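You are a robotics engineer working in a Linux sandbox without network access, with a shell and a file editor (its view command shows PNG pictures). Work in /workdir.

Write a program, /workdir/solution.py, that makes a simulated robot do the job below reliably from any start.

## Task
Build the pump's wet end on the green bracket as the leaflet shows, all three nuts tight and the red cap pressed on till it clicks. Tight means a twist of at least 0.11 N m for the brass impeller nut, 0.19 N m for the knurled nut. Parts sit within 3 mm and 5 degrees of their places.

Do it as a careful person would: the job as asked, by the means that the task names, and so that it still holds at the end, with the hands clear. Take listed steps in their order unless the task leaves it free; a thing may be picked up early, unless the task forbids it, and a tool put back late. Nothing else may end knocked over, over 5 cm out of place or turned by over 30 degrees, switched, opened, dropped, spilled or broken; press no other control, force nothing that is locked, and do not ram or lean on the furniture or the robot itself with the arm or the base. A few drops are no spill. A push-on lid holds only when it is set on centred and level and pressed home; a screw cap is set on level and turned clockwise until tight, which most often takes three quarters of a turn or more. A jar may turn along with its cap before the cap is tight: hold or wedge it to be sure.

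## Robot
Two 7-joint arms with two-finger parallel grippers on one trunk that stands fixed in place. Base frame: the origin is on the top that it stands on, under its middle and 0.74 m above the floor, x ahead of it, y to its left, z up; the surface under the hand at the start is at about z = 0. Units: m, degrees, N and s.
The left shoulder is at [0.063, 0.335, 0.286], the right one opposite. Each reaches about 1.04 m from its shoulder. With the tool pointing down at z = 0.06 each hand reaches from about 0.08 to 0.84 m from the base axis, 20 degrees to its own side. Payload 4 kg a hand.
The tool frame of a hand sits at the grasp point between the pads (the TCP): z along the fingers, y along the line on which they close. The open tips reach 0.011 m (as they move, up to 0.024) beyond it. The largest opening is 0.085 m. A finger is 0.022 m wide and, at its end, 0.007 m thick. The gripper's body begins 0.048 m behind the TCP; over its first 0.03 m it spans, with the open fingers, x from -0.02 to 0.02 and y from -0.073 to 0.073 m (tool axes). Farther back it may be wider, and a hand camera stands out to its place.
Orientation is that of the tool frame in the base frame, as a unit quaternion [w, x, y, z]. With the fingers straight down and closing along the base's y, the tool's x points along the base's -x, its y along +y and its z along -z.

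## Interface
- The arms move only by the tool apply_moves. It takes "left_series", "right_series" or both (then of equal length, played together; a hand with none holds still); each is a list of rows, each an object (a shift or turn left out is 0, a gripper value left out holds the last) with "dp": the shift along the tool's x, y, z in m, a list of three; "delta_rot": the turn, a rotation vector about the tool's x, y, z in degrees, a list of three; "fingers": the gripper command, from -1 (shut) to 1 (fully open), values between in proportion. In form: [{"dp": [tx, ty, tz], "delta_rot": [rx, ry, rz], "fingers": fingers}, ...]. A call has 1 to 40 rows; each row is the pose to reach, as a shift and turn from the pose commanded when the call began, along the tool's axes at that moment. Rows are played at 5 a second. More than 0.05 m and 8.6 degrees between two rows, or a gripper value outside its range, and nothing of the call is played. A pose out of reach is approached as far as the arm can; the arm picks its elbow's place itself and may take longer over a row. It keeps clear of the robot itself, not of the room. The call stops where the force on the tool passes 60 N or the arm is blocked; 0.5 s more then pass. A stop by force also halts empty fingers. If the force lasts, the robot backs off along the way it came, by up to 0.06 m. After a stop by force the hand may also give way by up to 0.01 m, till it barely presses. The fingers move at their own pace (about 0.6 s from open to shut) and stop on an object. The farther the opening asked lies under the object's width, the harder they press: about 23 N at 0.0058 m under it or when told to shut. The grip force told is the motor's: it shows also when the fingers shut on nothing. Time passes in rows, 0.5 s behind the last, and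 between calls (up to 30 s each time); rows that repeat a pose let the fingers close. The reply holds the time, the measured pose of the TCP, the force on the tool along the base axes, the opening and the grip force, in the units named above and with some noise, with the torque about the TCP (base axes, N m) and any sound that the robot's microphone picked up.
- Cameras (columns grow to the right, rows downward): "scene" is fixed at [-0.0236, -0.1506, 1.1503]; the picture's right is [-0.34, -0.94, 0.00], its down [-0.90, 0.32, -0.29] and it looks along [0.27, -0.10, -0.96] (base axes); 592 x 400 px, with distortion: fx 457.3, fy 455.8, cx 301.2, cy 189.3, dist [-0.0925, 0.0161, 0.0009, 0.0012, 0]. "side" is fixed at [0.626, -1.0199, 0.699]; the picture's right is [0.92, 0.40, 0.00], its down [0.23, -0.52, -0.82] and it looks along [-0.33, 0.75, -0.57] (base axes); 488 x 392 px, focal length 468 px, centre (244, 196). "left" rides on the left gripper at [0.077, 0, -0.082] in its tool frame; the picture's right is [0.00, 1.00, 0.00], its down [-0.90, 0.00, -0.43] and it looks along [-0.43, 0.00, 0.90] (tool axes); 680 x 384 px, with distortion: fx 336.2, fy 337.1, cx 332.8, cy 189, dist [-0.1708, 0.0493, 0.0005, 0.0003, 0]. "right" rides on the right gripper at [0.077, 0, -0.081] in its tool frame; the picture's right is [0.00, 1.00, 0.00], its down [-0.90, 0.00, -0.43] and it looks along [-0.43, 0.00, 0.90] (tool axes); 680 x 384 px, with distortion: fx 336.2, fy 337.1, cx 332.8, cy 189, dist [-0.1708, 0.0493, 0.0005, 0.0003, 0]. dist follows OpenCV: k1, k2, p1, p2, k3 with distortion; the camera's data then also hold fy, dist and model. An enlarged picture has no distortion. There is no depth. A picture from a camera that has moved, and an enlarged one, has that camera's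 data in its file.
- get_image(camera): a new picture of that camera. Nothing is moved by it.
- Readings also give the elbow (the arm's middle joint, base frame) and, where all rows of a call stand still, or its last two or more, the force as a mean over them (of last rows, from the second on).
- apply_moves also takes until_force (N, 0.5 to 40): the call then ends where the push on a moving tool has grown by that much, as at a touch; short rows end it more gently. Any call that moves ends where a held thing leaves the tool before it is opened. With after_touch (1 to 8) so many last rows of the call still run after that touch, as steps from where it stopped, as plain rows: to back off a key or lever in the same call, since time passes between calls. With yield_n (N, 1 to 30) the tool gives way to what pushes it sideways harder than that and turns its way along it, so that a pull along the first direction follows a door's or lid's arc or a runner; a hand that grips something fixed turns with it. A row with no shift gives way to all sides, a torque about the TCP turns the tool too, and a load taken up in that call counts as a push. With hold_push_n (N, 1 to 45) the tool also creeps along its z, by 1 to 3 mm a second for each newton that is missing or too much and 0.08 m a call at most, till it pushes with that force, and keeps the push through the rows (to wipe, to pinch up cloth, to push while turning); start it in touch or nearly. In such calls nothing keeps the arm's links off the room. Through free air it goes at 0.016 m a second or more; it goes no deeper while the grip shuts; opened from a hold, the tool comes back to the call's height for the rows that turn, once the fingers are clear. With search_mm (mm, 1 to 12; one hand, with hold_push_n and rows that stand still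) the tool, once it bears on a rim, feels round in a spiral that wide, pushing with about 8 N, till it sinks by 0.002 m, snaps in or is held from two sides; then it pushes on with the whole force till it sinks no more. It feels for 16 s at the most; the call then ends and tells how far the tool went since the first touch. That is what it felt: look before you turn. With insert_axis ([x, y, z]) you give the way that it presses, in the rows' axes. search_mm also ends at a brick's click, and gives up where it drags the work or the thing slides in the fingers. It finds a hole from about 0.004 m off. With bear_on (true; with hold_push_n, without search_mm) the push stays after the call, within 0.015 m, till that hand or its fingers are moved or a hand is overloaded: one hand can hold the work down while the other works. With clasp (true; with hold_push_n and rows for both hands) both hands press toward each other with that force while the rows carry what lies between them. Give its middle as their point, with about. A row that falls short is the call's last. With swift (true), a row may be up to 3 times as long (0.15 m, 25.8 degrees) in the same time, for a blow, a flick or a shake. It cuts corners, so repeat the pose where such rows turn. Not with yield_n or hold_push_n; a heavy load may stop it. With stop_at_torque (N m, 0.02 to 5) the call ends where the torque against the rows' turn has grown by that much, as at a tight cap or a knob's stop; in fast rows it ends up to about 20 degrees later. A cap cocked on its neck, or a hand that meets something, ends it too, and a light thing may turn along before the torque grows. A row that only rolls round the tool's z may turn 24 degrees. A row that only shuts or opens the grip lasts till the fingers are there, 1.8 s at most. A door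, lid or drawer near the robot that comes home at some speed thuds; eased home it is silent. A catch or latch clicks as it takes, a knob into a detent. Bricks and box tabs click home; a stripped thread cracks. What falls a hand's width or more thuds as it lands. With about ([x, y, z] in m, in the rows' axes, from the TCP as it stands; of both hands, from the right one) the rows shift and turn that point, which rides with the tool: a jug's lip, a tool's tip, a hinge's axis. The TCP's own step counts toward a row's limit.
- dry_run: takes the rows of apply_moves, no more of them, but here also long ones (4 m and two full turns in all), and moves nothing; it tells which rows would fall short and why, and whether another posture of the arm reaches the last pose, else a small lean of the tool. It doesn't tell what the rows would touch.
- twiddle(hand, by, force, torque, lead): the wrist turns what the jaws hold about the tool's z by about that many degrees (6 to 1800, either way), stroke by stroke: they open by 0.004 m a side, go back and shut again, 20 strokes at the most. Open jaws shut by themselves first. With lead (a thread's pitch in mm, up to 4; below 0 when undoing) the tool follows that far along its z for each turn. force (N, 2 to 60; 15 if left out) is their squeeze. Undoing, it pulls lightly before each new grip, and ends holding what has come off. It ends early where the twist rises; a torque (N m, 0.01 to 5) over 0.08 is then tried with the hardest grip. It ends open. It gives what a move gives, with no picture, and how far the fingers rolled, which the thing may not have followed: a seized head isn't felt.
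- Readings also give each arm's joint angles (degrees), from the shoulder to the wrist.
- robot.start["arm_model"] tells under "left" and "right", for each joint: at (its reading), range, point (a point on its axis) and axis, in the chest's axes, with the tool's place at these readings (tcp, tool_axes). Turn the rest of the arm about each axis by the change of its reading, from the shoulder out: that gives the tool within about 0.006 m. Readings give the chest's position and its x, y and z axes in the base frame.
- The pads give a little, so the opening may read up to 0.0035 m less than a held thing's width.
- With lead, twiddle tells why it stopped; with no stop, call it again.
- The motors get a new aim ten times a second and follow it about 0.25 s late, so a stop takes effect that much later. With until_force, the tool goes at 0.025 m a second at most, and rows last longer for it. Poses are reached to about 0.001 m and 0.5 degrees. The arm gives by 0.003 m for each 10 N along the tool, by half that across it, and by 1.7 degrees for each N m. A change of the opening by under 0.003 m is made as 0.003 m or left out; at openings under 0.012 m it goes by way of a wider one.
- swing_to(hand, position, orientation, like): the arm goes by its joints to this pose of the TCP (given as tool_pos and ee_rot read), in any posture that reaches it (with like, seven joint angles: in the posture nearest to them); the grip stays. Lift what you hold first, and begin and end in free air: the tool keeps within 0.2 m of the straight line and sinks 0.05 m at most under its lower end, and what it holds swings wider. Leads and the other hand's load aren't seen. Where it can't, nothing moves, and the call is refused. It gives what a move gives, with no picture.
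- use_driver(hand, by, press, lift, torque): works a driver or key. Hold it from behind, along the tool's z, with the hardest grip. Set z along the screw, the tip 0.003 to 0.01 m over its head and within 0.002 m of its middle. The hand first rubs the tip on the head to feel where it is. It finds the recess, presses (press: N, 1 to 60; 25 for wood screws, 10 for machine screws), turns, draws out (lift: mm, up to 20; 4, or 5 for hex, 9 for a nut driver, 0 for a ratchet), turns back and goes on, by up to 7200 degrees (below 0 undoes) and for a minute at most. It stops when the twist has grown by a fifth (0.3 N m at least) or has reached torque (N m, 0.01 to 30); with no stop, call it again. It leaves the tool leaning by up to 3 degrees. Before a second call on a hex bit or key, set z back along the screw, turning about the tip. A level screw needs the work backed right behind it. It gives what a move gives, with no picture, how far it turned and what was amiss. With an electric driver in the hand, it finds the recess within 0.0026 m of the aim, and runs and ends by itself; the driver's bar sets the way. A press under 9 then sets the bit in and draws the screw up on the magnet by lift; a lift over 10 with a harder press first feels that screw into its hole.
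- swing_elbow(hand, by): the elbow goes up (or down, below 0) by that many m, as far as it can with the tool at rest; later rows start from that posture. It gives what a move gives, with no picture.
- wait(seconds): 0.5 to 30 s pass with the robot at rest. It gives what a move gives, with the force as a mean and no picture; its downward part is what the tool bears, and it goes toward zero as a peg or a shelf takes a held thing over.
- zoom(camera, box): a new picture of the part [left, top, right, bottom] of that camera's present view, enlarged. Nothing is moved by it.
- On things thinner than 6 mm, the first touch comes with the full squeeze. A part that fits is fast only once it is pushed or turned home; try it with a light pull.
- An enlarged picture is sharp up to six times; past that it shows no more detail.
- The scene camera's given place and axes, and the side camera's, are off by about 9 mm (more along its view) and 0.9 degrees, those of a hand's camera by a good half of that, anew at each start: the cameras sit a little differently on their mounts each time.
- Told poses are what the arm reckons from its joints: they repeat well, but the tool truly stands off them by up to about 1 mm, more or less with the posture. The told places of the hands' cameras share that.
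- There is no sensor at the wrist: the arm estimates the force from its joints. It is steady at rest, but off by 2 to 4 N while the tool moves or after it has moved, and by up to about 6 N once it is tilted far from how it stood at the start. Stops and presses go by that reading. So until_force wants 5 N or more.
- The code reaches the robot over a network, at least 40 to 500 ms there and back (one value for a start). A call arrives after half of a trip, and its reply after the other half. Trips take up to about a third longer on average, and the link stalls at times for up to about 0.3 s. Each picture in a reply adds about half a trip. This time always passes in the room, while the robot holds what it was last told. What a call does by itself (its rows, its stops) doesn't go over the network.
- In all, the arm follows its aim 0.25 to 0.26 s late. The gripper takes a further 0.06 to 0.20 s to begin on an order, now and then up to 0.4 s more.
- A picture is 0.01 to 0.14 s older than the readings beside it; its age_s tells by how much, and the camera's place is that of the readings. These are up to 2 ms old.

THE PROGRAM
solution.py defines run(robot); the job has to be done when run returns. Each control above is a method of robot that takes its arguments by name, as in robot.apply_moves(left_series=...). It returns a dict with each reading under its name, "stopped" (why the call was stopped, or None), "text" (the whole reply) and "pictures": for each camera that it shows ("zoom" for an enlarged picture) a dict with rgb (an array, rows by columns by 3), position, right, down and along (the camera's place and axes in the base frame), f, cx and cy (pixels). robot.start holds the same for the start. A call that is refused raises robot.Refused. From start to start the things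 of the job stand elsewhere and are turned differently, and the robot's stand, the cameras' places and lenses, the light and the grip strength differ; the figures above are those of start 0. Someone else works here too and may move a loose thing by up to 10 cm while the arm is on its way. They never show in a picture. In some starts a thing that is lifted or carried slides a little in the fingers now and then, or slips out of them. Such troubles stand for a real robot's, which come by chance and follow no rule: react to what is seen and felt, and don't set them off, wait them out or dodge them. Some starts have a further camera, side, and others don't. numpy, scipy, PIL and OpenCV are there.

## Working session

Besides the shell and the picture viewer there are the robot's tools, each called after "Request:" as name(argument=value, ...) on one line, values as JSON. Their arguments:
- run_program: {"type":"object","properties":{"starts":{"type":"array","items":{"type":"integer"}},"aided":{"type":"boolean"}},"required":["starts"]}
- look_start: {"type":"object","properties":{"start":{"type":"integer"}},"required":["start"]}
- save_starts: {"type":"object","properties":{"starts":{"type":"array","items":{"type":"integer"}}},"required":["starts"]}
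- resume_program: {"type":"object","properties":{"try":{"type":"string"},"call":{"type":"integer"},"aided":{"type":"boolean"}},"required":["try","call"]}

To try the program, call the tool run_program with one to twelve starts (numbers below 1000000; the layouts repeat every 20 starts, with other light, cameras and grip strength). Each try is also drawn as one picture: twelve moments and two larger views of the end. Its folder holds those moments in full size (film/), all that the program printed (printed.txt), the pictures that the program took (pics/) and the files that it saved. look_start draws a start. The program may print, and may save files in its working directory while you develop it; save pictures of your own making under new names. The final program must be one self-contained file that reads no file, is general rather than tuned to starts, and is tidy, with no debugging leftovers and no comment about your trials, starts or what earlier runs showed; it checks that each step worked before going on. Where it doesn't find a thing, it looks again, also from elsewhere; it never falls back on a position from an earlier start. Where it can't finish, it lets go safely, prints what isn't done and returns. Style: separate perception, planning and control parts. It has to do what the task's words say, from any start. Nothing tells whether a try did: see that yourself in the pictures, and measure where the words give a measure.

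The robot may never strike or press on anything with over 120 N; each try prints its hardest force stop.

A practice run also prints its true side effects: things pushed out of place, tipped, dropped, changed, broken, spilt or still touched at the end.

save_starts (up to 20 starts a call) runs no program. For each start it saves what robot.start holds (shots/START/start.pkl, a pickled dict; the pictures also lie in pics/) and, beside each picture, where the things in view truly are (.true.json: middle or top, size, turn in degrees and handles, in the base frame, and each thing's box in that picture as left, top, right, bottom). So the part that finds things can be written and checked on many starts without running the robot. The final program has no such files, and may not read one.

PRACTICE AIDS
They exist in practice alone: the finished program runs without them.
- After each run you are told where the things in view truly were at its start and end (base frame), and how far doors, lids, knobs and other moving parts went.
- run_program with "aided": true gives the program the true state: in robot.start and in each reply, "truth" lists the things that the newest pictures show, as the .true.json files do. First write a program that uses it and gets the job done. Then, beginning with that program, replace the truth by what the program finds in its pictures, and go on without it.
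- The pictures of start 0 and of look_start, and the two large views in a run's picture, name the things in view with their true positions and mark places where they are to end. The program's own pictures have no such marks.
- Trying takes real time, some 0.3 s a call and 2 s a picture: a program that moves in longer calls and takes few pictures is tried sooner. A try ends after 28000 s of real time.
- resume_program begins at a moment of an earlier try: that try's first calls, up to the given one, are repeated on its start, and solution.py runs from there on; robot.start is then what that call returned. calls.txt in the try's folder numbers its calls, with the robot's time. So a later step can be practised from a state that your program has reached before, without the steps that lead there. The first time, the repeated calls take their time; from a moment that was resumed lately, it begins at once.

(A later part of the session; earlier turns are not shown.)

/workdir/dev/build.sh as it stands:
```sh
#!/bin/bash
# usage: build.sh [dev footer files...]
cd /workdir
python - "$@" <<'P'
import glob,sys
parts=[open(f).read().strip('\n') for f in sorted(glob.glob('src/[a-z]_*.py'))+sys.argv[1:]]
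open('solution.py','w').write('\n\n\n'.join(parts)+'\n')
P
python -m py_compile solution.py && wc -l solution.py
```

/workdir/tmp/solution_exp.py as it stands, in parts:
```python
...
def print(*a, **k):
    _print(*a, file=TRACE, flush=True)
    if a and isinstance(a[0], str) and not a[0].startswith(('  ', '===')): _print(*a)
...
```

Request:
run_program(starts=[314,1008,1009,1014,1016,1015,1013,1019], aided=true)

```text
start 314: the program ran to its end; ended at 48 s after 18 calls; force stops 0; side effects: none; picture: runs/065_start314/film.png
truly, at the start (base frame, m): ceramic seal ring middle [0.281, 0.182, 0.005], turned -96.0 degrees; spring seal middle [0.079, 0.031, 0.008], turned 43.0 degrees; steel seal chamber middle [0.022, 0.179, 0.014], turned 23.0 degrees; impeller middle [0.225, 0.403, 0.011], turned -152.0 degrees; impeller middle [0.198, 0.231, 0.011], turned -27.0 degrees; impeller middle [0.401, 0.173, 0.011], turned -70.0 degrees; diffuser ring middle [0.131, -0.069, 0.013], turned -117.0 degrees; diffuser ring middle [0.17, 0.039, 0.013], turned -97.0 degrees; inlet cover middle [0.353, -0.342, 0.027], turned 105.0 degrees; brass impeller nut middle [0.383, 0.092, 0.008], turned -8.0 degrees; knurled nut middle [0.275, -0.342, 0.009], turned 159.0 degrees; knurled nut middle [0.324, -0.098, 0.009], turned 112.0 degrees; red dust cap middle [0.272, -0.207, 0.008], turned -152.0 degrees; leaflet middle [0.572, 0.058, 0.133], turned -89.0 degrees
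truly, at the end (base frame, m): ceramic seal ring middle [0.281, 0.182, 0.005], turned -96.0 degrees; spring seal middle [0.079, 0.031, 0.008], turned 43.0 degrees; steel seal chamber middle [0.022, 0.179, 0.014], turned 23.0 degrees; impeller middle [0.225, 0.403, 0.011], turned -152.0 degrees; impeller middle [0.198, 0.231, 0.011], turned -27.0 degrees; impeller middle [0.401, 0.173, 0.011], turned -70.0 degrees; diffuser ring middle [0.131, -0.069, 0.013], turned -117.0 degrees; diffuser ring middle [0.17, 0.039, 0.013], turned -97.0 degrees; inlet cover middle [0.353, -0.342, 0.027], turned 105.0 degrees; brass impeller nut middle [0.383, 0.092, 0.008], turned -8.0 degrees; knurled nut middle [0.275, -0.342, 0.009], turned 159.0 degrees; knurled nut middle [0.324, -0.098, 0.009], turned 112.0 degrees; red dust cap middle [0.272, -0.207, 0.008], turned -152.0 degrees
parked [0.001, 0.001] [23, 27]
real 30 cpu 6

start 1008: the program ran to its end; ended at 42 s after 9 calls; force stops 0; side effects: none; picture: runs/065_start1008/film.png
truly, at the start (base frame, m): ceramic seal ring middle [0.422, 0.149, 0.005], turned 96.0 degrees; spring seal middle [0.294, -0.029, 0.008], turned -150.0 degrees; steel seal chamber middle [0.417, 0.249, 0.014], turned -123.0 degrees; impeller middle [0.314, 0.32, 0.011], turned 151.0 degrees; impeller middle [0.354, 0.417, 0.011], turned 36.0 degrees; impeller middle [0.238, 0.439, 0.011], turned -155.0 degrees; diffuser ring middle [0.235, -0.3, 0.013], turned -118.0 degrees; diffuser ring middle [0.094, -0.05, 0.013], turned -3.0 degrees; inlet cover middle [0.354, -0.149, 0.027], turned -129.0 degrees; brass impeller nut middle [0.219, 0.154, 0.008], turned 98.0 degrees; knurled nut middle [0.316, -0.277,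 0.009], turned -28.0 degrees; knurled nut middle [0.207, -0.036, 0.009], turned -173.0 degrees; red dust cap middle [0.16, 0.151, 0.008], turned -88.0 degrees; leaflet middle [0.63, 0.078, 0.133], turned -90.0 degrees
truly, at the end (base frame, m): ceramic seal ring middle [0.422, 0.149, 0.005], turned 96.0 degrees; spring seal middle [0.294, -0.029, 0.008], turned -150.0 degrees; steel seal chamber middle [0.417, 0.249, 0.014], turned -123.0 degrees; impeller middle [0.314, 0.32, 0.011], turned 151.0 degrees; impeller middle [0.354, 0.417, 0.011], turned 36.0 degrees; impeller middle [0.238, 0.439, 0.011], turned -155.0 degrees; diffuser ring middle [0.235, -0.3, 0.013], turned -118.0 degrees; diffuser ring middle [0.094, -0.05, 0.013], turned -3.0 degrees; inlet cover middle [0.354, -0.149, 0.027], turned -129.0 degrees; brass impeller nut middle [0.219, 0.154, 0.008], turned 98.0 degrees; knurled nut middle [0.316, -0.277, 0.009], turned -28.0 degrees; knurled nut middle [0.207, -0.036, 0.009], turned -173.0 degrees; red dust cap middle [0.16, 0.151, 0.008], turned -88.0 degrees
parked [0.0, 0.001] [33, 13]
real 17 cpu 2

start 1009: the program ran to its end; ended at 29 s after 9 calls; force stops 0; side effects: none; picture: runs/065_start1009/film.png
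truly, at the start (base frame, m): ceramic seal ring middle [0.538, 0.107, 0.005], turned -108.0 degrees; spring seal middle [0.297, 0.204, 0.008], turned 75.0 degrees; steel seal chamber middle [0.349, 0.302, 0.014], turned -64.0 degrees; impeller middle [0.368, 0.445, 0.011], turned 121.0 degrees; impeller middle [0.541, 0.223, 0.011], turned -32.0 degrees; impeller middle [0.554, 0.415, 0.011], turned -91.0 degrees; diffuser ring middle [0.262, -0.138, 0.013], turned 41.0 degrees; diffuser ring middle [0.057, 0.175, 0.013], turned 179.0 degrees; inlet cover middle [0.117, -0.056, 0.027], turned 44.0 degrees; brass impeller nut middle [0.48, 0.07, 0.008], turned -124.0 degrees; knurled nut middle [0.173, -0.092, 0.009], turned -121.0 degrees; knurled nut middle [0.21, 0.1, 0.009], turned -70.0 degrees; red dust cap middle [0.34, -0.077, 0.008], turned -16.0 degrees; leaflet middle [0.581, -0.098, 0.133], turned -136.0 degrees
truly, at the end (base frame, m): ceramic seal ring middle [0.538, 0.107, 0.005], turned -108.0 degrees; spring seal middle [0.297, 0.204, 0.008], turned 75.0 degrees; steel seal chamber middle [0.349, 0.302, 0.014], turned -64.0 degrees; impeller middle [0.368, 0.445, 0.011], turned 121.0 degrees; impeller middle [0.541, 0.223, 0.011], turned -32.0 degrees; impeller middle [0.554, 0.415, 0.011], turned -91.0 degrees; diffuser ring middle [0.262, -0.138, 0.013], turned 41.0 degrees; diffuser ring middle [0.057, 0.175, 0.013], turned 179.0 degrees; inlet cover middle [0.117, -0.056, 0.027], turned 44.0 degrees; brass impeller nut middle [0.48, 0.07, 0.008], turned -124.0 degrees; knurled nut middle [0.173, -0.092, 0.009], turned -121.0 degrees; knurled nut middle [0.21, 0.1, 0.009], turned -70.0 degrees; red dust cap middle [0.34, -0.077, 0.008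], turned -16.0 degrees
parked [0.0, 0.0] [25, 12]
real 14 cpu 2

start 1014: the program ran to its end; ended at 51 s after 17 calls; force stops 0; side effects: none; picture: runs/065_start1014/film.png
truly, at the start (base frame, m): ceramic seal ring middle [0.281, 0.182, 0.005], turned -96.0 degrees; spring seal middle [0.079, 0.031, 0.008], turned 43.0 degrees; steel seal chamber middle [0.022, 0.179, 0.014], turned 23.0 degrees; impeller middle [0.225, 0.403, 0.011], turned -152.0 degrees; impeller middle [0.198, 0.231, 0.011], turned -27.0 degrees; impeller middle [0.401, 0.173, 0.011], turned -70.0 degrees; diffuser ring middle [0.131, -0.069, 0.013], turned -117.0 degrees; diffuser ring middle [0.17, 0.039, 0.013], turned -97.0 degrees; inlet cover middle [0.353, -0.342, 0.027], turned 105.0 degrees; brass impeller nut middle [0.383, 0.092, 0.008], turned -8.0 degrees; knurled nut middle [0.275, -0.342, 0.009], turned 159.0 degrees; knurled nut middle [0.324, -0.098, 0.009], turned 112.0 degrees; red dust cap middle [0.272, -0.207, 0.008], turned -152.0 degrees; leaflet middle [0.572, 0.058, 0.133], turned -89.0 degrees; diffuser carton middle [0.59, 0.58, 0.06], turned -86.0 degrees
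truly, at the end (base frame, m): ceramic seal ring middle [0.281, 0.182, 0.005], turned -96.0 degrees; spring seal middle [0.079, 0.031, 0.008], turned 43.0 degrees; steel seal chamber middle [0.022, 0.179, 0.014], turned 23.0 degrees; impeller middle [0.225, 0.403, 0.011], turned -152.0 degrees; impeller middle [0.198, 0.231, 0.011], turned -27.0 degrees; impeller middle [0.401, 0.173, 0.011], turned -70.0 degrees; diffuser ring middle [0.131, -0.069, 0.013], turned -117.0 degrees; diffuser ring middle [0.17, 0.039, 0.013], turned -97.0 degrees; inlet cover middle [0.353, -0.342, 0.027], turned 105.0 degrees; brass impeller nut middle [0.383, 0.092, 0.008], turned -8.0 degrees; knurled nut middle [0.275, -0.342, 0.009], turned 159.0 degrees; knurled nut middle [0.324, -0.098, 0.009], turned 112.0 degrees; red dust cap middle [0.272, -0.207, 0.008], turned -152.0 degrees
parked [0.001, 0.0] [28, 41]
real 32 cpu 6

start 1016: the program ran to its end; ended at 28 s after 9 calls; force stops 0; side effects: none; picture: runs/065_start1016/film.png
truly, at the start (base frame, m): ceramic seal ring middle [0.329, 0.395, 0.005], turned -162.0 degrees; spring seal middle [0.194, 0.347, 0.008], turned 66.0 degrees; steel seal chamber middle [0.164, 0.417, 0.014], turned -71.0 degrees; impeller middle [0.451, 0.15, 0.011], turned 0.0 degrees; impeller middle [0.452, 0.3, 0.011], turned 114.0 degrees; impeller middle [0.252, 0.256, 0.011], turned -71.0 degrees; diffuser ring middle [0.189, -0.262, 0.013], turned 65.0 degrees; diffuser ring middle [0.378, -0.228, 0.013], turned 118.0 degrees; inlet cover middle [0.182, 0.068, 0.027], turned -27.0 degrees; brass impeller nut middle [0.431, 0.22, 0.008], turned 57.0 degrees; knurled nut middle [0.442, 0.037, 0.009], turned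 -34.0 degrees; knurled nut middle [0.289, -0.141, 0.009], turned -138.0 degrees; red dust cap middle [0.476, -0.129, 0.008], turned -169.0 degrees; leaflet middle [0.629, 0.135, 0.133], turned -91.0 degrees
truly, at the end (base frame, m): ceramic seal ring middle [0.329, 0.395, 0.005], turned -162.0 degrees; spring seal middle [0.194, 0.347, 0.008], turned 66.0 degrees; steel seal chamber middle [0.164, 0.417, 0.014], turned -71.0 degrees; impeller middle [0.451, 0.15, 0.011], turned 0.0 degrees; impeller middle [0.452, 0.3, 0.011], turned 114.0 degrees; impeller middle [0.252, 0.256, 0.011], turned -71.0 degrees; diffuser ring middle [0.189, -0.262, 0.013], turned 65.0 degrees; diffuser ring middle [0.378, -0.228, 0.013], turned 118.0 degrees; inlet cover middle [0.182, 0.068, 0.027], turned -27.0 degrees; brass impeller nut middle [0.431, 0.22, 0.008], turned 57.0 degrees; knurled nut middle [0.442, 0.037, 0.009], turned -34.0 degrees; knurled nut middle [0.289, -0.141, 0.009], turned -138.0 degrees; red dust cap middle [0.476, -0.129, 0.008], turned -169.0 degrees
parked [0.0, 0.0] [44, 15]
real 13 cpu 2

start 1015: the program ran to its end; ended at 33 s after 9 calls; force stops 0; side effects: none; picture: runs/065_start1015/film.png
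truly, at the start (base frame, m): ceramic seal ring middle [0.16, 0.061, 0.005], turned 127.0 degrees; spring seal middle [0.107, -0.123, 0.008], turned 54.0 degrees; steel seal chamber middle [0.235, -0.049, 0.014], turned 60.0 degrees; impeller middle [0.636, -0.179, 0.011], turned -142.0 degrees; impeller middle [0.443, 0.029, 0.011], turned 45.0 degrees; impeller middle [0.315, -0.098, 0.011], turned -155.0 degrees; diffuser ring middle [0.351, -0.351, 0.013], turned -51.0 degrees; diffuser ring middle [0.612, -0.282, 0.013], turned -139.0 degrees; inlet cover middle [0.748, -0.423, 0.027], turned -145.0 degrees; brass impeller nut middle [0.365, -0.032, 0.008], turned 86.0 degrees; knurled nut middle [0.632, -0.361, 0.009], turned -33.0 degrees; knurled nut middle [0.526, -0.457, 0.009], turned 45.0 degrees; red dust cap middle [0.557, -0.095, 0.008], turned 24.0 degrees; leaflet middle [0.672, 0.006, 0.133], turned -46.0 degrees
truly, at the end (base frame, m): ceramic seal ring middle [0.16, 0.061, 0.005], turned 127.0 degrees; spring seal middle [0.107, -0.123, 0.008], turned 54.0 degrees; steel seal chamber middle [0.235, -0.049, 0.014], turned 60.0 degrees; impeller middle [0.636, -0.179, 0.011], turned -142.0 degrees; impeller middle [0.443, 0.029, 0.011], turned 45.0 degrees; impeller middle [0.315, -0.098, 0.011], turned -155.0 degrees; diffuser ring middle [0.351, -0.351, 0.013], turned -51.0 degrees; diffuser ring middle [0.612, -0.282, 0.013], turned -139.0 degrees; inlet cover middle [0.748, -0.423, 0.027], turned -145.0 degrees; brass impeller nut middle [0.365, -0.032, 0.008], turned 86.0 degrees; knurled nut middle [0.632, -0.361, 0.009], turned -33.0 degrees; knurled nut middle [0.526, -0.457, 0.009], turned 45.0 degrees; red dust cap middle [0.557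, -0.095, 0.008], turned 24.0 degrees
parked [0.0, 0.0] [2, 51]
real 16 cpu 3

start 1013: the program ran to its end; ended at 29 s after 9 calls; force stops 0; side effects: none; picture: runs/065_start1013/film.png
truly, at the start (base frame, m): ceramic seal ring middle [0.473, -0.084, 0.005], turned 74.0 degrees; spring seal middle [0.403, 0.152, 0.008], turned 164.0 degrees; steel seal chamber middle [0.124, -0.117, 0.014], turned 4.0 degrees; impeller middle [0.171, 0.21, 0.011], turned 12.0 degrees; impeller middle [0.414, -0.017, 0.011], turned 100.0 degrees; impeller middle [0.239, -0.031, 0.011], turned 143.0 degrees; diffuser ring middle [0.417, -0.2, 0.013], turned -76.0 degrees; diffuser ring middle [0.119, -0.565, 0.013], turned -113.0 degrees; inlet cover middle [0.167, -0.392, 0.027], turned -72.0 degrees; brass impeller nut middle [0.42, -0.36, 0.008], turned 39.0 degrees; knurled nut middle [0.222, -0.237, 0.009], turned -12.0 degrees; knurled nut middle [0.132, -0.218, 0.009], turned -89.0 degrees; red dust cap middle [0.443, -0.286, 0.008], turned 155.0 degrees; leaflet middle [0.633, -0.143, 0.133], turned -90.0 degrees; diffuser carton middle [0.64, 0.33, 0.06], turned -86.0 degrees
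truly, at the end (base frame, m): ceramic seal ring middle [0.473, -0.084, 0.005], turned 74.0 degrees; spring seal middle [0.403, 0.152, 0.008], turned 164.0 degrees; steel seal chamber middle [0.124, -0.117, 0.014], turned 4.0 degrees; impeller middle [0.171, 0.21, 0.011], turned 12.0 degrees; impeller middle [0.414, -0.017, 0.011], turned 100.0 degrees; impeller middle [0.239, -0.031, 0.011], turned 143.0 degrees; diffuser ring middle [0.417, -0.2, 0.013], turned -76.0 degrees; diffuser ring middle [0.119, -0.565, 0.013], turned -113.0 degrees; inlet cover middle [0.167, -0.392, 0.027], turned -72.0 degrees; brass impeller nut middle [0.42, -0.36, 0.008], turned 39.0 degrees; knurled nut middle [0.222, -0.237, 0.009], turned -12.0 degrees; knurled nut middle [0.132, -0.218, 0.009], turned -89.0 degrees; red dust cap middle [0.443, -0.286, 0.008], turned 155.0 degrees
parked [0.001, 0.001] [34, 47]
real 13 cpu 2

start 1019: the program ran to its end; ended at 28 s after 10 calls; force stops 0; side effects: none; picture: runs/065_start1019/film.png
truly, at the start (base frame, m): ceramic seal ring middle [0.241, -0.131, 0.005], turned -28.0 degrees; spring seal middle [0.395, 0.131, 0.008], turned 128.0 degrees; steel seal chamber middle [0.346, -0.109, 0.014], turned -107.0 degrees; impeller middle [0.247, -0.039, 0.011], turned 103.0 degrees; impeller middle [0.224, 0.038, 0.011], turned 143.0 degrees; impeller middle [0.086, 0.09, 0.011], turned 82.0 degrees; diffuser ring middle [0.558, -0.099, 0.013], turned 13.0 degrees; diffuser ring middle [0.79, 0.078, 0.013], turned 104.0 degrees; inlet cover middle [0.575, 0.08, 0.027], turned -31.0 degrees; brass impeller nut middle [0.692, -0.236, 0.008], turned 175.0 degrees; knurled nut middle [0.439, -0.144, 0.009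], turned 157.0 degrees; knurled nut middle [0.627, -0.114, 0.009], turned -128.0 degrees; red dust cap middle [0.48, 0.184, 0.008], turned 90.0 degrees; leaflet middle [0.444, 0.327, 0.133], turned 1.0 degrees
truly, at the end (base frame, m): ceramic seal ring middle [0.241, -0.131, 0.005], turned -28.0 degrees; spring seal middle [0.395, 0.131, 0.008], turned 128.0 degrees; steel seal chamber middle [0.346, -0.109, 0.014], turned -107.0 degrees; impeller middle [0.247, -0.039, 0.011], turned 103.0 degrees; impeller middle [0.224, 0.038, 0.011], turned 143.0 degrees; impeller middle [0.086, 0.09, 0.011], turned 82.0 degrees; diffuser ring middle [0.558, -0.099, 0.013], turned 13.0 degrees; diffuser ring middle [0.79, 0.078, 0.013], turned 104.0 degrees; inlet cover middle [0.575, 0.08, 0.027], turned -31.0 degrees; brass impeller nut middle [0.692, -0.236, 0.008], turned 175.0 degrees; knurled nut middle [0.439, -0.144, 0.009], turned 157.0 degrees; knurled nut middle [0.627, -0.114, 0.009], turned -128.0 degrees; red dust cap middle [0.48, 0.184, 0.008], turned 90.0 degrees; leaflet middle [0.444, 0.327, 0.133], turned 1.0 degrees
parked [0.001, 0.001] [1, 24]
real 15 cpu 3
```

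```bash
cd /workdir && dev/build.sh && cp solution.py tmp/solution_final2.py && rm -rf tmp/src_v13 && cp -r src tmp/src_v13 && awk 'length>120' solution.py | wc -l
```

```text
2567 solution.py
0
```

Request:
run_program(starts=[400,401,402,403,404,405,406,407,408,409])

```text
start 400: the program ran to its end; ended at 1448 s after 562 calls; force stops 0; side effects: none; picture: runs/066_start400/film.png
truly, at the start (base frame, m): ceramic seal ring middle [0.322, 0.009, 0.005], turned -21.0 degrees; spring seal middle [0.243, -0.159, 0.008], turned 63.0 degrees; steel seal chamber middle [0.12, 0.189, 0.014], turned 18.0 degrees; impeller middle [0.108, -0.118, 0.011], turned -20.0 degrees; impeller middle [0.16, -0.17, 0.011], turned 139.0 degrees; impeller middle [0.19, -0.092, 0.011], turned -131.0 degrees; diffuser ring middle [0.275, -0.426, 0.013], turned 15.0 degrees; diffuser ring middle [0.56, -0.439, 0.013], turned 135.0 degrees; inlet cover middle [0.58, -0.252, 0.027], turned 70.0 degrees; brass impeller nut middle [0.5, -0.164, 0.008], turned 28.0 degrees; knurled nut middle [0.715, -0.413, 0.009], turned -132.0 degrees; knurled nut middle [0.473, -0.293, 0.009], turned 126.0 degrees; red dust cap middle [0.461, -0.03, 0.008], turned 44.0 degrees; leaflet middle [0.586, 0.077, 0.133], turned -46.0 degrees
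truly, at the end (base frame, m): ceramic seal ring middle [0.368, -0.127, 0.038], turned 155.0 degrees; spring seal middle [0.368, -0.127, 0.051], turned 43.0 degrees; steel seal chamber middle [0.367, -0.128, 0.048], turned 108.0 degrees; impeller middle [0.368, -0.127, 0.092], turned -49.0 degrees; impeller middle [0.368, -0.127, 0.114], turned 71.0 degrees; impeller middle [0.368, -0.127, 0.07], turned -168.0 degrees; diffuser ring middle [0.368, -0.127, 0.092], turned 51.0 degrees; diffuser ring middle [0.368, -0.128, 0.07], turned 114.0 degrees; inlet cover middle [0.368, -0.128, 0.129], turned -45.0 degrees; brass impeller nut middle [0.368, -0.127, 0.133], turned 77.0 degrees; knurled nut middle [0.405, -0.164, 0.127], turned 65.0 degrees; knurled nut middle [0.331, -0.09, 0.126], turned 157.0 degrees; red dust cap middle [0.368, -0.128, 0.152], turned 94.0 degrees; leaflet middle [0.586, 0.077, 0.133], turned -46.0 degrees
Trouble with the brass nut: it is no longer as it was.
Trouble with the brass nut: the jaws are shut, and hold nothing.
The wet end is built.

start 401: the program ran to its end; ended at 1560 s after 648 calls; force stops 0; side effects: none; picture: runs/066_start401/film.png
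truly, at the start (base frame, m): ceramic seal ring middle [0.388, 0.13, 0.005], turned 77.0 degrees; spring seal middle [0.299, 0.338, 0.008], turned -164.0 degrees; steel seal chamber middle [0.385, 0.265, 0.014], turned -35.0 degrees; impeller middle [0.206, 0.432, 0.011], turned 46.0 degrees; impeller middle [0.524, 0.42, 0.011], turned -97.0 degrees; impeller middle [0.368, 0.441, 0.011], turned -162.0 degrees; diffuser ring middle [0.227, 0.329, 0.013], turned -168.0 degrees; diffuser ring middle [0.402, 0.035, 0.013], turned -151.0 degrees; inlet cover middle [0.259, -0.124, 0.027], turned 88.0 degrees; brass impeller nut middle [0.103, -0.223, 0.008], turned 164.0 degrees; knurled nut middle [0.079, -0.024, 0.009], turned 140.0 degrees; knurled nut middle [0.308, -0.236, 0.009], turned 106.0 degrees; red dust cap middle [0.405, -0.125, 0.008], turned 60.0 degrees; leaflet middle [0.568, 0.096, 0.133], turned -93.0 degrees; diffuser carton middle [0.59, 0.68, 0.06], turned -86.0 degrees
truly, at the end (base frame, m): ceramic seal ring middle [0.27, 0.149, 0.038], turned 47.0 degrees; spring seal middle [0.27, 0.15, 0.051], turned -109.0 degrees; steel seal chamber middle [0.27, 0.15, 0.048], turned -5.0 degrees; impeller middle [0.27, 0.15, 0.092], turned -154.0 degrees; impeller middle [0.27, 0.15, 0.114], turned 23.0 degrees; impeller middle [0.27, 0.15, 0.07], turned 27.0 degrees; diffuser ring middle [0.27, 0.15, 0.093], turned 37.0 degrees; diffuser ring middle [0.269, 0.15, 0.071], turned -178.0 degrees; inlet cover middle [0.27, 0.15, 0.129], turned 89.0 degrees; brass impeller nut middle [0.27, 0.15, 0.134], turned -112.0 degrees; knurled nut middle [0.27, 0.202, 0.126], turned -31.0 degrees; knurled nut middle [0.27, 0.098, 0.127], turned 90.0 degrees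; red dust cap middle [0.27, 0.15, 0.152], turned -175.0 degrees; leaflet middle [0.568, 0.096, 0.133], turned -93.0 degrees
Trouble with the impeller: the impeller left the fingers.
Trouble with the brass nut: the brass nut left the fingers.
The wet end is built.

start 402: the program ran to its end; ended at 1326 s after 507 calls; force stops 0; side effects: none; picture: runs/066_start402/film.png
truly, at the start (base frame, m): ceramic seal ring middle [0.25, 0.269, 0.005], turned 149.0 degrees; spring seal middle [0.275, 0.184, 0.008], turned -57.0 degrees; steel seal chamber middle [0.163, 0.213, 0.014], turned 46.0 degrees; impeller middle [0.392, 0.12, 0.011], turned -76.0 degrees; impeller middle [0.092, 0.087, 0.011], turned -62.0 degrees; impeller middle [0.235, 0.448, 0.011], turned 100.0 degrees; diffuser ring middle [0.134, -0.138, 0.013], turned -46.0 degrees; diffuser ring middle [0.247, -0.279, 0.013], turned 88.0 degrees; inlet cover middle [0.376, -0.258, 0.027], turned -32.0 degrees; brass impeller nut middle [0.191, -0.064, 0.008], turned 176.0 degrees; knurled nut middle [0.343, -0.061, 0.009], turned -71.0 degrees; knurled nut middle [0.369, -0.38, 0.009], turned -41.0 degrees; red dust cap middle [0.252, -0.148, 0.008], turned 70.0 degrees; leaflet middle [0.574, -0.03, 0.133], turned -88.0 degrees
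truly, at the end (base frame, m): ceramic seal ring middle [0.27, 0.05, 0.038], turned 156.0 degrees; spring seal middle [0.27, 0.05, 0.051], turned -58.0 degrees; steel seal chamber middle [0.27, 0.051, 0.048], turned 31.0 degrees; impeller middle [0.27, 0.05, 0.07], turned -92.0 degrees; impeller middle [0.27, 0.05, 0.092], turned -92.0 degrees; impeller middle [0.27, 0.05, 0.114], turned -33.0 degrees; diffuser ring middle [0.27, 0.05, 0.071], turned -96.0 degrees; diffuser ring middle [0.27, 0.05, 0.092], turned 22.0 degrees; inlet cover middle [0.27, 0.05, 0.129], turned -91.0 degrees; brass impeller nut middle [0.27, 0.05, 0.133], turned -36.0 degrees; knurled nut middle [0.27, -0.002, 0.127], turned 87.0 degrees; knurled nut middle [0.27, 0.102, 0.126], turned -52.0 degrees; red dust cap middle [0.27, 0.05, 0.152], turned 94.0 degrees; leaflet middle [0.574, -0.03, 0.133], turned -88.0 degrees
The wet end is built.

start 403: the program ran to its end; ended at 1362 s after 589 calls; force stops 0; side effects: none; picture: runs/066_start403/film.png
truly, at the start (base frame, m): ceramic seal ring middle [0.456, 0.335, 0.005], turned 121.0 degrees; spring seal middle [0.498, 0.442, 0.008], turned -59.0 degrees; steel seal chamber middle [0.248, 0.34, 0.014], turned 121.0 degrees; impeller middle [0.372, 0.327, 0.011], turned -154.0 degrees; impeller middle [0.182, -0.021, 0.011], turned 35.0 degrees; impeller middle [0.453, 0.204, 0.011], turned 61.0 degrees; diffuser ring middle [0.147, 0.238, 0.013], turned -54.0 degrees; diffuser ring middle [0.31, -0.176, 0.013], turned 176.0 degrees; inlet cover middle [0.217, -0.349, 0.027], turned -174.0 degrees; brass impeller nut middle [0.247, -0.076, 0.008], turned -58.0 degrees; knurled nut middle [0.139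, -0.213, 0.009], turned -172.0 degrees; knurled nut middle [0.507, -0.121, 0.009], turned 35.0 degrees; red dust cap middle [0.206, 0.152, 0.008], turned 171.0 degrees; leaflet middle [0.62, 0.151, 0.133], turned -90.0 degrees; diffuser carton middle [0.64, 0.63, 0.06], turned -86.0 degrees
truly, at the end (base frame, m): ceramic seal ring middle [0.32, 0.1, 0.038], turned -163.0 degrees; spring seal middle [0.32, 0.1, 0.051], turned -43.0 degrees; steel seal chamber middle [0.321, 0.1, 0.048], turned 91.0 degrees; impeller middle [0.32, 0.1, 0.07], turned 148.0 degrees; impeller middle [0.32, 0.1, 0.114], turned 147.0 degrees; impeller middle [0.32, 0.1, 0.092], turned 87.0 degrees; diffuser ring middle [0.32, 0.099, 0.093], turned -74.0 degrees; diffuser ring middle [0.32, 0.099, 0.071], turned 156.0 degrees; inlet cover middle [0.32, 0.1, 0.129], turned 89.0 degrees; brass impeller nut middle [0.32, 0.1, 0.133], turned 35.0 degrees; knurled nut middle [0.32, 0.152, 0.126], turned 74.0 degrees; knurled nut middle [0.32, 0.048, 0.127], turned 143.0 degrees; red dust cap middle [0.32, 0.1, 0.152], turned -174.0 degrees
Trouble with the impeller: it is no longer as it was.
The wet end is built.

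start 404: the program ran to its end; ended at 1266 s after 505 calls; force stops 0; side effects: none; picture: runs/066_start404/film.png
truly, at the start (base frame, m): ceramic seal ring middle [0.392, 0.352, 0.005], turned 25.0 degrees; spring seal middle [0.324, 0.45, 0.008], turned 96.0 degrees; steel seal chamber middle [0.451, 0.277, 0.014], turned 22.0 degrees; impeller middle [0.473, 0.083, 0.011], turned -172.0 degrees; impeller middle [0.438, 0.532, 0.011], turned -170.0 degrees; impeller middle [0.199, 0.384, 0.011], turned 50.0 degrees; diffuser ring middle [0.456, -0.203, 0.013], turned 32.0 degrees; diffuser ring middle [0.118, -0.062, 0.013], turned -129.0 degrees; inlet cover middle [0.332, 0.029, 0.027], turned 171.0 degrees; brass impeller nut middle [0.212, 0.057, 0.008], turned 63.0 degrees; knurled nut middle [0.45, 0.167, 0.009], turned 14.0 degrees; knurled nut middle [0.256, -0.195, 0.009], turned -138.0 degrees; red dust cap middle [0.201, 0.297, 0.008], turned -97.0 degrees; leaflet middle [0.624, 0.274, 0.133], turned -89.0 degrees
truly, at the end (base frame, m): ceramic seal ring middle [0.32, 0.2, 0.038], turned -162.0 degrees; spring seal middle [0.32, 0.2, 0.051], turned -12.0 degrees; steel seal chamber middle [0.32, 0.199, 0.048], turned 98.0 degrees; impeller middle [0.32, 0.2, 0.092], turned -93.0 degrees; impeller middle [0.32, 0.2, 0.07], turned -32.0 degrees; impeller middle [0.32, 0.2, 0.114], turned -32.0 degrees; diffuser ring middle [0.32, 0.199, 0.07], turned 134.0 degrees; diffuser ring middle [0.32, 0.199, 0.092], turned -164.0 degrees; inlet cover middle [0.32, 0.199, 0.129], turned 90.0 degrees; brass impeller nut middle [0.32, 0.2, 0.133], turned 110.0 degrees; knurled nut middle [0.32, 0.252, 0.126], turned 40.0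 degrees; knurled nut middle [0.32, 0.148, 0.127], turned -4.0 degrees; red dust cap middle [0.32, 0.199, 0.152], turned -157.0 degrees; leaflet middle [0.624, 0.274, 0.133], turned -89.0 degrees
The wet end is built.

start 405: the program ran to its end; ended at 1548 s after 596 calls; force stops 0; side effects: none; picture: runs/066_start405/film.png
truly, at the start (base frame, m): ceramic seal ring middle [0.099, 0.09, 0.005], turned 103.0 degrees; spring seal middle [0.094, 0.043, 0.008], turned -106.0 degrees; steel seal chamber middle [0.383, 0.271, 0.014], turned 41.0 degrees; impeller middle [0.104, -0.024, 0.011], turned -173.0 degrees; impeller middle [0.243, 0.145, 0.011], turned -22.0 degrees; impeller middle [0.137, 0.168, 0.011], turned 60.0 degrees; diffuser ring middle [0.374, -0.155, 0.013], turned 19.0 degrees; diffuser ring middle [0.091, -0.442, 0.013], turned -130.0 degrees; inlet cover middle [0.238, -0.328, 0.027], turned -54.0 degrees; brass impeller nut middle [0.31, 0.11, 0.008], turned -50.0 degrees; knurled nut middle [0.125, -0.199, 0.009], turned -74.0 degrees; knurled nut middle [0.074, -0.222, 0.009], turned 29.0 degrees; red dust cap middle [0.34, 0.018, 0.008], turned 138.0 degrees; leaflet middle [0.532, -0.03, 0.133], turned -89.0 degrees; diffuser carton middle [0.54, 0.53, 0.06], turned -86.0 degrees
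truly, at the end (base frame, m): spring seal middle [0.22, 0.0, 0.051], turned -43.0 degrees; steel seal chamber middle [0.22, 0.0, 0.048], turned -79.0 degrees; impeller middle [0.22, 0.0, 0.114], turned 89.0 degrees; impeller middle [0.22, 0.0, 0.07], turned -30.0 degrees; impeller middle [0.22, 0.0, 0.092], turned 30.0 degrees; diffuser ring middle [0.22, 0.001, 0.07], turned -82.0 degrees; diffuser ring middle [0.22, 0.0, 0.092], turned -20.0 degrees; inlet cover middle [0.22, 0.001, 0.129], turned -91.0 degrees; knurled nut middle [0.22, -0.052, 0.127], turned 38.0 degrees; knurled nut middle [0.22, 0.052, 0.126], turned -31.0 degrees; red dust cap middle [0.22, 0.001, 0.152], turned 152.0 degrees
The wet end is built.

start 406: the program ran to its end; ended at 1392 s after 506 calls; force stops 0; side effects: none; picture: runs/066_start406/film.png
truly, at the start (base frame, m): ceramic seal ring middle [0.27, 0.202, 0.005], turned 166.0 degrees; spring seal middle [0.166, 0.151, 0.008], turned -1.0 degrees; steel seal chamber middle [0.212, 0.093, 0.014], turned -43.0 degrees; impeller middle [0.23, -0.026, 0.011], turned -64.0 degrees; impeller middle [0.052, -0.09, 0.011], turned 121.0 degrees; impeller middle [0.304, 0.007, 0.011], turned 142.0 degrees; diffuser ring middle [0.204, -0.186, 0.013], turned 86.0 degrees; diffuser ring middle [0.469, -0.054, 0.013], turned 78.0 degrees; inlet cover middle [0.692, -0.293, 0.027], turned -19.0 degrees; brass impeller nut middle [0.566, -0.308, 0.008], turned 133.0 degrees; knurled nut middle [0.536, -0.127, 0.009], turned 20.0 degrees; knurled nut middle [0.541, -0.42, 0.009], turned 62.0 degrees; red dust cap middle [0.483, -0.253, 0.008], turned 164.0 degrees; leaflet middle [0.579, 0.084, 0.133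], turned -45.0 degrees
truly, at the end (base frame, m): ceramic seal ring middle [0.368, -0.126, 0.038], turned 176.0 degrees; spring seal middle [0.368, -0.127, 0.051], turned 12.0 degrees; steel seal chamber middle [0.367, -0.127, 0.048], turned 47.0 degrees; impeller middle [0.368, -0.127, 0.07], turned -107.0 degrees; impeller middle [0.368, -0.127, 0.114], turned 134.0 degrees; impeller middle [0.368, -0.127, 0.092], turned 14.0 degrees; diffuser ring middle [0.368, -0.127, 0.092], turned 90.0 degrees; diffuser ring middle [0.368, -0.127, 0.071], turned 43.0 degrees; inlet cover middle [0.367, -0.127, 0.129], turned -45.0 degrees; brass impeller nut middle [0.368, -0.127, 0.134], turned -78.0 degrees; knurled nut middle [0.331, -0.09, 0.126], turned 28.0 degrees; knurled nut middle [0.405, -0.164, 0.127], turned -85.0 degrees; red dust cap middle [0.367, -0.127, 0.152], turned -103.0 degrees; leaflet middle [0.579, 0.084, 0.133], turned -45.0 degrees
Trouble with the impeller: it is no longer as it was.
The wet end is built.

start 407: the program ran to its end; ended at 1224 s after 528 calls; force stops 0; side effects: none; picture: runs/066_start407/film.png
truly, at the start (base frame, m): ceramic seal ring middle [0.219, 0.173, 0.005], turned -39.0 degrees; spring seal middle [0.283, 0.228, 0.008], turned -140.0 degrees; steel seal chamber middle [0.173, 0.36, 0.014], turned 2.0 degrees; impeller middle [0.393, 0.289, 0.011], turned -95.0 degrees; impeller middle [0.32, 0.453, 0.011], turned -164.0 degrees; impeller middle [0.458, 0.217, 0.011], turned 151.0 degrees; diffuser ring middle [0.217, -0.032, 0.013], turned -48.0 degrees; diffuser ring middle [0.291, -0.36, 0.013], turned -8.0 degrees; inlet cover middle [0.358, -0.167, 0.027], turned -47.0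 degrees; brass impeller nut middle [0.179, 0.119, 0.008], turned 91.0 degrees; knurled nut middle [0.131, -0.23, 0.009], turned -5.0 degrees; knurled nut middle [0.374, -0.279, 0.009], turned -49.0 degrees; red dust cap middle [0.449, -0.024, 0.008], turned -162.0 degrees; leaflet middle [0.626, 0.125, 0.133], turned -89.0 degrees; diffuser carton middle [0.64, 0.63, 0.06], turned -86.0 degrees
truly, at the end (base frame, m): ceramic seal ring middle [0.32, 0.099, 0.038], turned 1.0 degrees; spring seal middle [0.32, 0.1, 0.051], turned -147.0 degrees; steel seal chamber middle [0.32, 0.1, 0.048], turned 17.0 degrees; impeller middle [0.32, 0.1, 0.07], turned -151.0 degrees; impeller middle [0.32, 0.1, 0.114], turned 27.0 degrees; impeller middle [0.32, 0.1, 0.092], turned 147.0 degrees; diffuser ring middle [0.32, 0.1, 0.071], turned -43.0 degrees; diffuser ring middle [0.319, 0.1, 0.092], turned 11.0 degrees; inlet cover middle [0.319, 0.1, 0.129], turned 90.0 degrees; brass impeller nut middle [0.32, 0.1, 0.133], turned -98.0 degrees; knurled nut middle [0.32, 0.152, 0.126], turned -154.0 degrees; knurled nut middle [0.32, 0.048, 0.127], turned 133.0 degrees; red dust cap middle [0.319, 0.1, 0.152], turned -162.0 degrees
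The wet end is built.

start 408: the program ran to its end; ended at 1357 s after 526 calls; force stops 0; side effects: none; picture: runs/066_start408/film.png
truly, at the start (base frame, m): ceramic seal ring middle [0.422, 0.149, 0.005], turned 96.0 degrees; spring seal middle [0.294, -0.029, 0.008], turned -150.0 degrees; steel seal chamber middle [0.417, 0.249, 0.014], turned -123.0 degrees; impeller middle [0.314, 0.32, 0.011], turned 151.0 degrees; impeller middle [0.354, 0.417, 0.011], turned 36.0 degrees; impeller middle [0.238, 0.439, 0.011], turned -155.0 degrees; diffuser ring middle [0.235, -0.3, 0.013], turned -118.0 degrees; diffuser ring middle [0.094, -0.05, 0.013], turned -3.0 degrees; inlet cover middle [0.354, -0.149, 0.027], turned -129.0 degrees; brass impeller nut middle [0.219, 0.154, 0.008], turned 98.0 degrees; knurled nut middle [0.316, -0.277, 0.009], turned -28.0 degrees; knurled nut middle [0.207, -0.036, 0.009], turned -173.0 degrees; red dust cap middle [0.16, 0.151, 0.008], turned -88.0 degrees; leaflet middle [0.63, 0.078, 0.133], turned -90.0 degrees
truly, at the end (base frame, m): ceramic seal ring middle [0.32, 0.1, 0.038], turned 34.0 degrees; spring seal middle [0.32, 0.1, 0.051], turned -144.0 degrees; steel seal chamber middle [0.321, 0.1, 0.048], turned 177.0 degrees; impeller middle [0.32, 0.1, 0.092], turned 149.0 degrees; impeller middle [0.32, 0.1, 0.07], turned -92.0 degrees; impeller middle [0.32, 0.1, 0.114], turned 89.0 degrees; diffuser ring middle [0.32, 0.1, 0.071], turned 146.0 degrees; diffuser ring middle [0.32, 0.1, 0.093], turned -54.0 degrees; inlet cover middle [0.319, 0.1, 0.129], turned -90.0 degrees; brass impeller nut middle [0.32, 0.1, 0.134], turned -174.0 degrees; knurled nut middle [0.32, 0.152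, 0.126], turned -59.0 degrees; knurled nut middle [0.32, 0.048, 0.127], turned 81.0 degrees; red dust cap middle [0.319, 0.1, 0.152], turned -72.0 degrees
The wet end is built.

start 409: the program ran to its end; ended at 1437 s after 491 calls; force stops 0; side effects: none; picture: runs/066_start409/film.png
truly, at the start (base frame, m): ceramic seal ring middle [0.538, 0.107, 0.005], turned -108.0 degrees; spring seal middle [0.297, 0.204, 0.008], turned 75.0 degrees; steel seal chamber middle [0.349, 0.302, 0.014], turned -64.0 degrees; impeller middle [0.368, 0.445, 0.011], turned 121.0 degrees; impeller middle [0.541, 0.223, 0.011], turned -32.0 degrees; impeller middle [0.554, 0.415, 0.011], turned -91.0 degrees; diffuser ring middle [0.262, -0.138, 0.013], turned 41.0 degrees; diffuser ring middle [0.057, 0.175, 0.013], turned 179.0 degrees; inlet cover middle [0.117, -0.056, 0.027], turned 44.0 degrees; brass impeller nut middle [0.48, 0.07, 0.008], turned -124.0 degrees; knurled nut middle [0.173, -0.092, 0.009], turned -121.0 degrees; knurled nut middle [0.21, 0.1, 0.009], turned -70.0 degrees; red dust cap middle [0.34, -0.077, 0.008], turned -16.0 degrees; leaflet middle [0.581, -0.098, 0.133], turned -136.0 degrees
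truly, at the end (base frame, m): ceramic seal ring middle [0.368, 0.128, 0.038], turned -86.0 degrees; spring seal middle [0.367, 0.127, 0.051], turned 95.0 degrees; steel seal chamber middle [0.368, 0.127, 0.048], turned -34.0 degrees; impeller middle [0.368, 0.128, 0.092], turned 103.0 degrees; impeller middle [0.368, 0.128, 0.114], turned -17.0 degrees; impeller middle [0.368, 0.127, 0.07], turned -77.0 degrees; diffuser ring middle [0.367, 0.128, 0.071], turned 81.0 degrees; diffuser ring middle [0.368, 0.128, 0.092], turned -101.0 degrees; inlet cover middle [0.368, 0.128, 0.129], turned 45.0 degrees; brass impeller nut middle [0.368, 0.127, 0.133], turned -138.0 degrees; knurled nut middle [0.331, 0.091, 0.127], turned 75.0 degrees; knurled nut middle [0.404, 0.164, 0.126], turned -119.0 degrees; red dust cap middle [0.368, 0.128, 0.152], turned -6.0 degrees
Trouble with the spring seal: it is no longer as it was.
The wet end is built.
```

View /workdir/runs/066_start405/film.png

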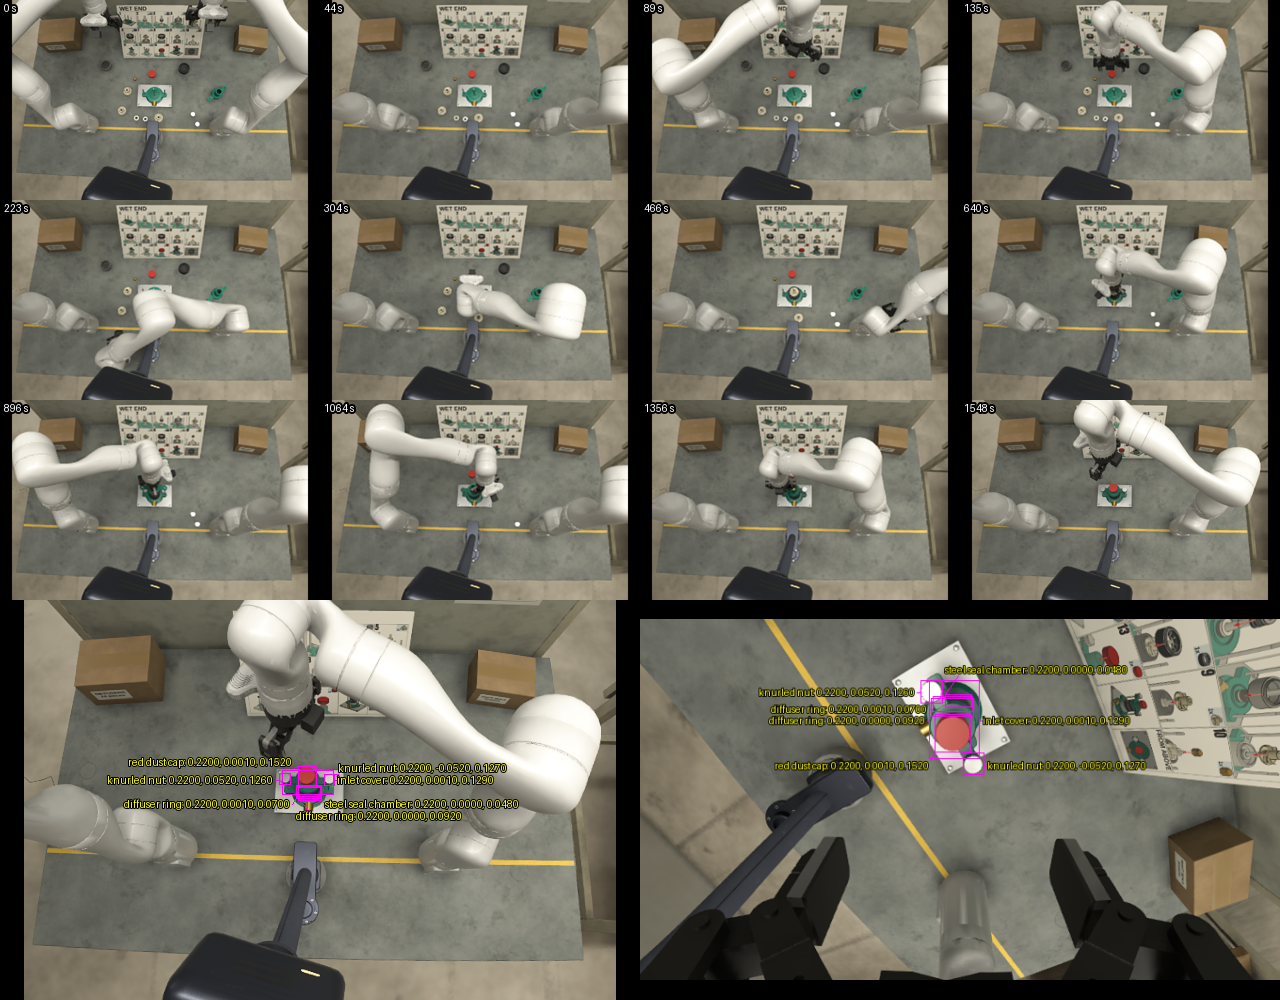

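```bash
cd /workdir; ls runs/066_start400 runs/066_start400/film | head -40; grep -n -i "twiddle" runs/066_start400/calls.txt | cut -c1-220 | head -30
```

```text
runs/066_start400:
calls.txt
film
film.png
pics
printed.txt
solution.py

runs/066_start400/film:
00_0s.png
01_38s.png
02_87s.png
03_127s.png
04_178s.png
05_286s.png
06_403s.png
07_615s.png
08_825s.png
09_1012s.png
10_1285s.png
11_1448s.png
368:368 690.9 s twiddle
375:375 705.6 s twiddle
386:386 782.0 s twiddle
393:393 820.1 s twiddle
395:395 836.5 s twiddle
455:455 1012.1 s twiddle
462:462 1086.7 s twiddle
495:495 1209.2 s twiddle
502:502 1285.4 s twiddle
513:513 1324.4 s twiddle
516:516 1343.7 s twiddle
525:525 1376.0 s twiddle
527:527 1395.5 s twiddle
```

```bash
cd /workdir && grep -a -l "jaws are shut" runs/*/printed.txt runs/*/trace.txt; sed -n 335,376p runs/066_start400/calls.txt | cut -c1-160; ls runs/066_start400/pics | tail -5; ls runs/066_start400/pics | wc -l
```

```text
runs/014_start6/printed.txt
runs/066_start400/printed.txt
runs/014_start6/trace.txt
runs/015_start12/trace.txt
335 572.0 s dry_run
336 575.2 s apply_moves
337 575.6 s zoom
338 576.5 s get_image
339 579.2 s apply_moves
340 580.8 s apply_moves
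341 581.1 s zoom
342 583.2 s apply_moves
343 584.5 s apply_moves
344 584.9 s zoom
345 586.6 s apply_moves
346 587.9 s apply_moves
347 593.6 s apply_moves
348 593.9 s zoom
349 594.4 s zoom
350 596.1 s apply_moves
351 597.6 s apply_moves
352 599.2 s apply_moves
353 600.9 s apply_moves
354 602.5 s apply_moves
355 604.1 s apply_moves
356 605.7 s apply_moves
357 607.3 s apply_moves
358 608.9 s apply_moves
359 609.9 s apply_moves
360 614.9 s apply_moves
361 616.8 s apply_moves
362 618.2 s apply_moves
363 618.6 s zoom
364 620.2 s apply_moves
365 621.9 s apply_moves
366 627.3 s apply_moves
367 628.9 s apply_moves
368 690.9 s twiddle
369 692.3 s apply_moves
370 692.6 s zoom
371 694.2 s apply_moves
372 695.8 s apply_moves
373 701.3 s apply_moves
374 703.0 s apply_moves
375 705.6 s twiddle
376 707.4 s apply_moves
603_zoom.png
604_zoom.json
604_zoom.png
619_zoom.json
619_zoom.png
370
```

```bash
cd /workdir && ls runs/066_start400/pics/*.png | sed 's/.*\///' | tr '\n' ' ' | cut -c1-3000; python - <<'P'
import json,glob
f=sorted(glob.glob('/workdir/runs/066_start400/pics/*.json'))[150]
print(f, open(f).read()[:600])
P
```

```text
000_left.png 000_right.png 000_scene.png 000_side.png 001_scene.png 002_side.png 003_left.png 004_right.png 020_zoom.png 024_zoom.png 028_zoom.png 032_zoom.png 037_left.png 040_zoom.png 041_zoom.png 042_zoom.png 044_zoom.png 045_zoom.png 046_zoom.png 047_zoom.png 048_zoom.png 050_zoom.png 051_zoom.png 052_zoom.png 053_zoom.png 054_zoom.png 055_zoom.png 056_zoom.png 060_zoom.png 061_zoom.png 062_zoom.png 063_zoom.png 064_zoom.png 066_zoom.png 070_zoom.png 071_zoom.png 072_zoom.png 073_zoom.png 074_zoom.png 078_zoom.png 079_zoom.png 081_zoom.png 082_zoom.png 083_zoom.png 087_zoom.png 088_zoom.png 089_zoom.png 090_zoom.png 098_zoom.png 102_zoom.png 105_zoom.png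 109_zoom.png 113_zoom.png 116_zoom.png 117_zoom.png 118_zoom.png 119_zoom.png 120_zoom.png 122_zoom.png 123_zoom.png 127_zoom.png 128_right.png 131_zoom.png 134_zoom.png 141_zoom.png 142_zoom.png 150_zoom.png 157_zoom.png 158_left.png 162_zoom.png 165_zoom.png 169_zoom.png 170_zoom.png 176_zoom.png 180_zoom.png 181_left.png 184_zoom.png 187_zoom.png 192_zoom.png 193_zoom.png 200_zoom.png 204_zoom.png 205_left.png 208_zoom.png 212_zoom.png 216_zoom.png 217_zoom.png 223_zoom.png 224_zoom.png 231_zoom.png 232_right.png 235_zoom.png 238_zoom.png 242_zoom.png 243_zoom.png 261_zoom.png 268_zoom.png 269_left.png 272_zoom.png 275_zoom.png 279_zoom.png 280_zoom.png 288_zoom.png 289_zoom.png 292_zoom.png 293_left.png 297_zoom.png 300_zoom.png 314_zoom.png 315_left.png 318_zoom.png 321_zoom.png 326_zoom.png 327_zoom.png 335_zoom.png 338_zoom.png 339_left.png 342_zoom.png 346_zoom.png 350_zoom.png 351_zoom.png 356_zoom.png 357_zoom.png 360_zoom.png 361_left.png 362_zoom.png 366_zoom.png 370_zoom.png 371_zoom.png 372_zoom.png 373_zoom.png 374_zoom.png 375_zoom.png 376_zoom.png 377_zoom.png 378_zoom.png 379_zoom.png 380_zoom.png 383_zoom.png 384_left.png 387_zoom.png 391_zoom.png 395_zoom.png 396_zoom.png 411_zoom.png 419_zoom.png 429_zoom.png 431_zoom.png 438_zoom.png 448_zoom.png 454_zoom.png 455_right.png 458_zoom.png 461_zoom.png 466_zoom.png 467_zoom.png 476_zoom.png 479_zoom.png 480_right.png 483_zoom.png 486_zoom.png 490_zoom.png 491_zoom.png 503_zoom.png 511_zoom.png 521_zoom.png 522_right.png 526_zoom.png 529_zoom.png 533_zoom.png 534_zoom.png 545_zoom.png 554_zoom.png 562_zoom.png 567_zoom.png 576_zoom.png 579_zoom.png 588_zoom.png 591_zoom.png 592_right.png 596_zoom.png 599_zoom.png 603_zoom.png 604_zoom.png 619_zoom.png 
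/workdir/runs/066_start400/pics/454_zoom.json {"position": [0.6052, -0.1791, 0.1881], "right": [0.9405, -0.3395, 0.0018], "down": [-0.3079, -0.8505, 0.4267], "along": [-0.1433, -0.4019, -0.9044], "f": 397.0, "cx": 337.7, "cy": 185.7, "age_s": 0.029}
```

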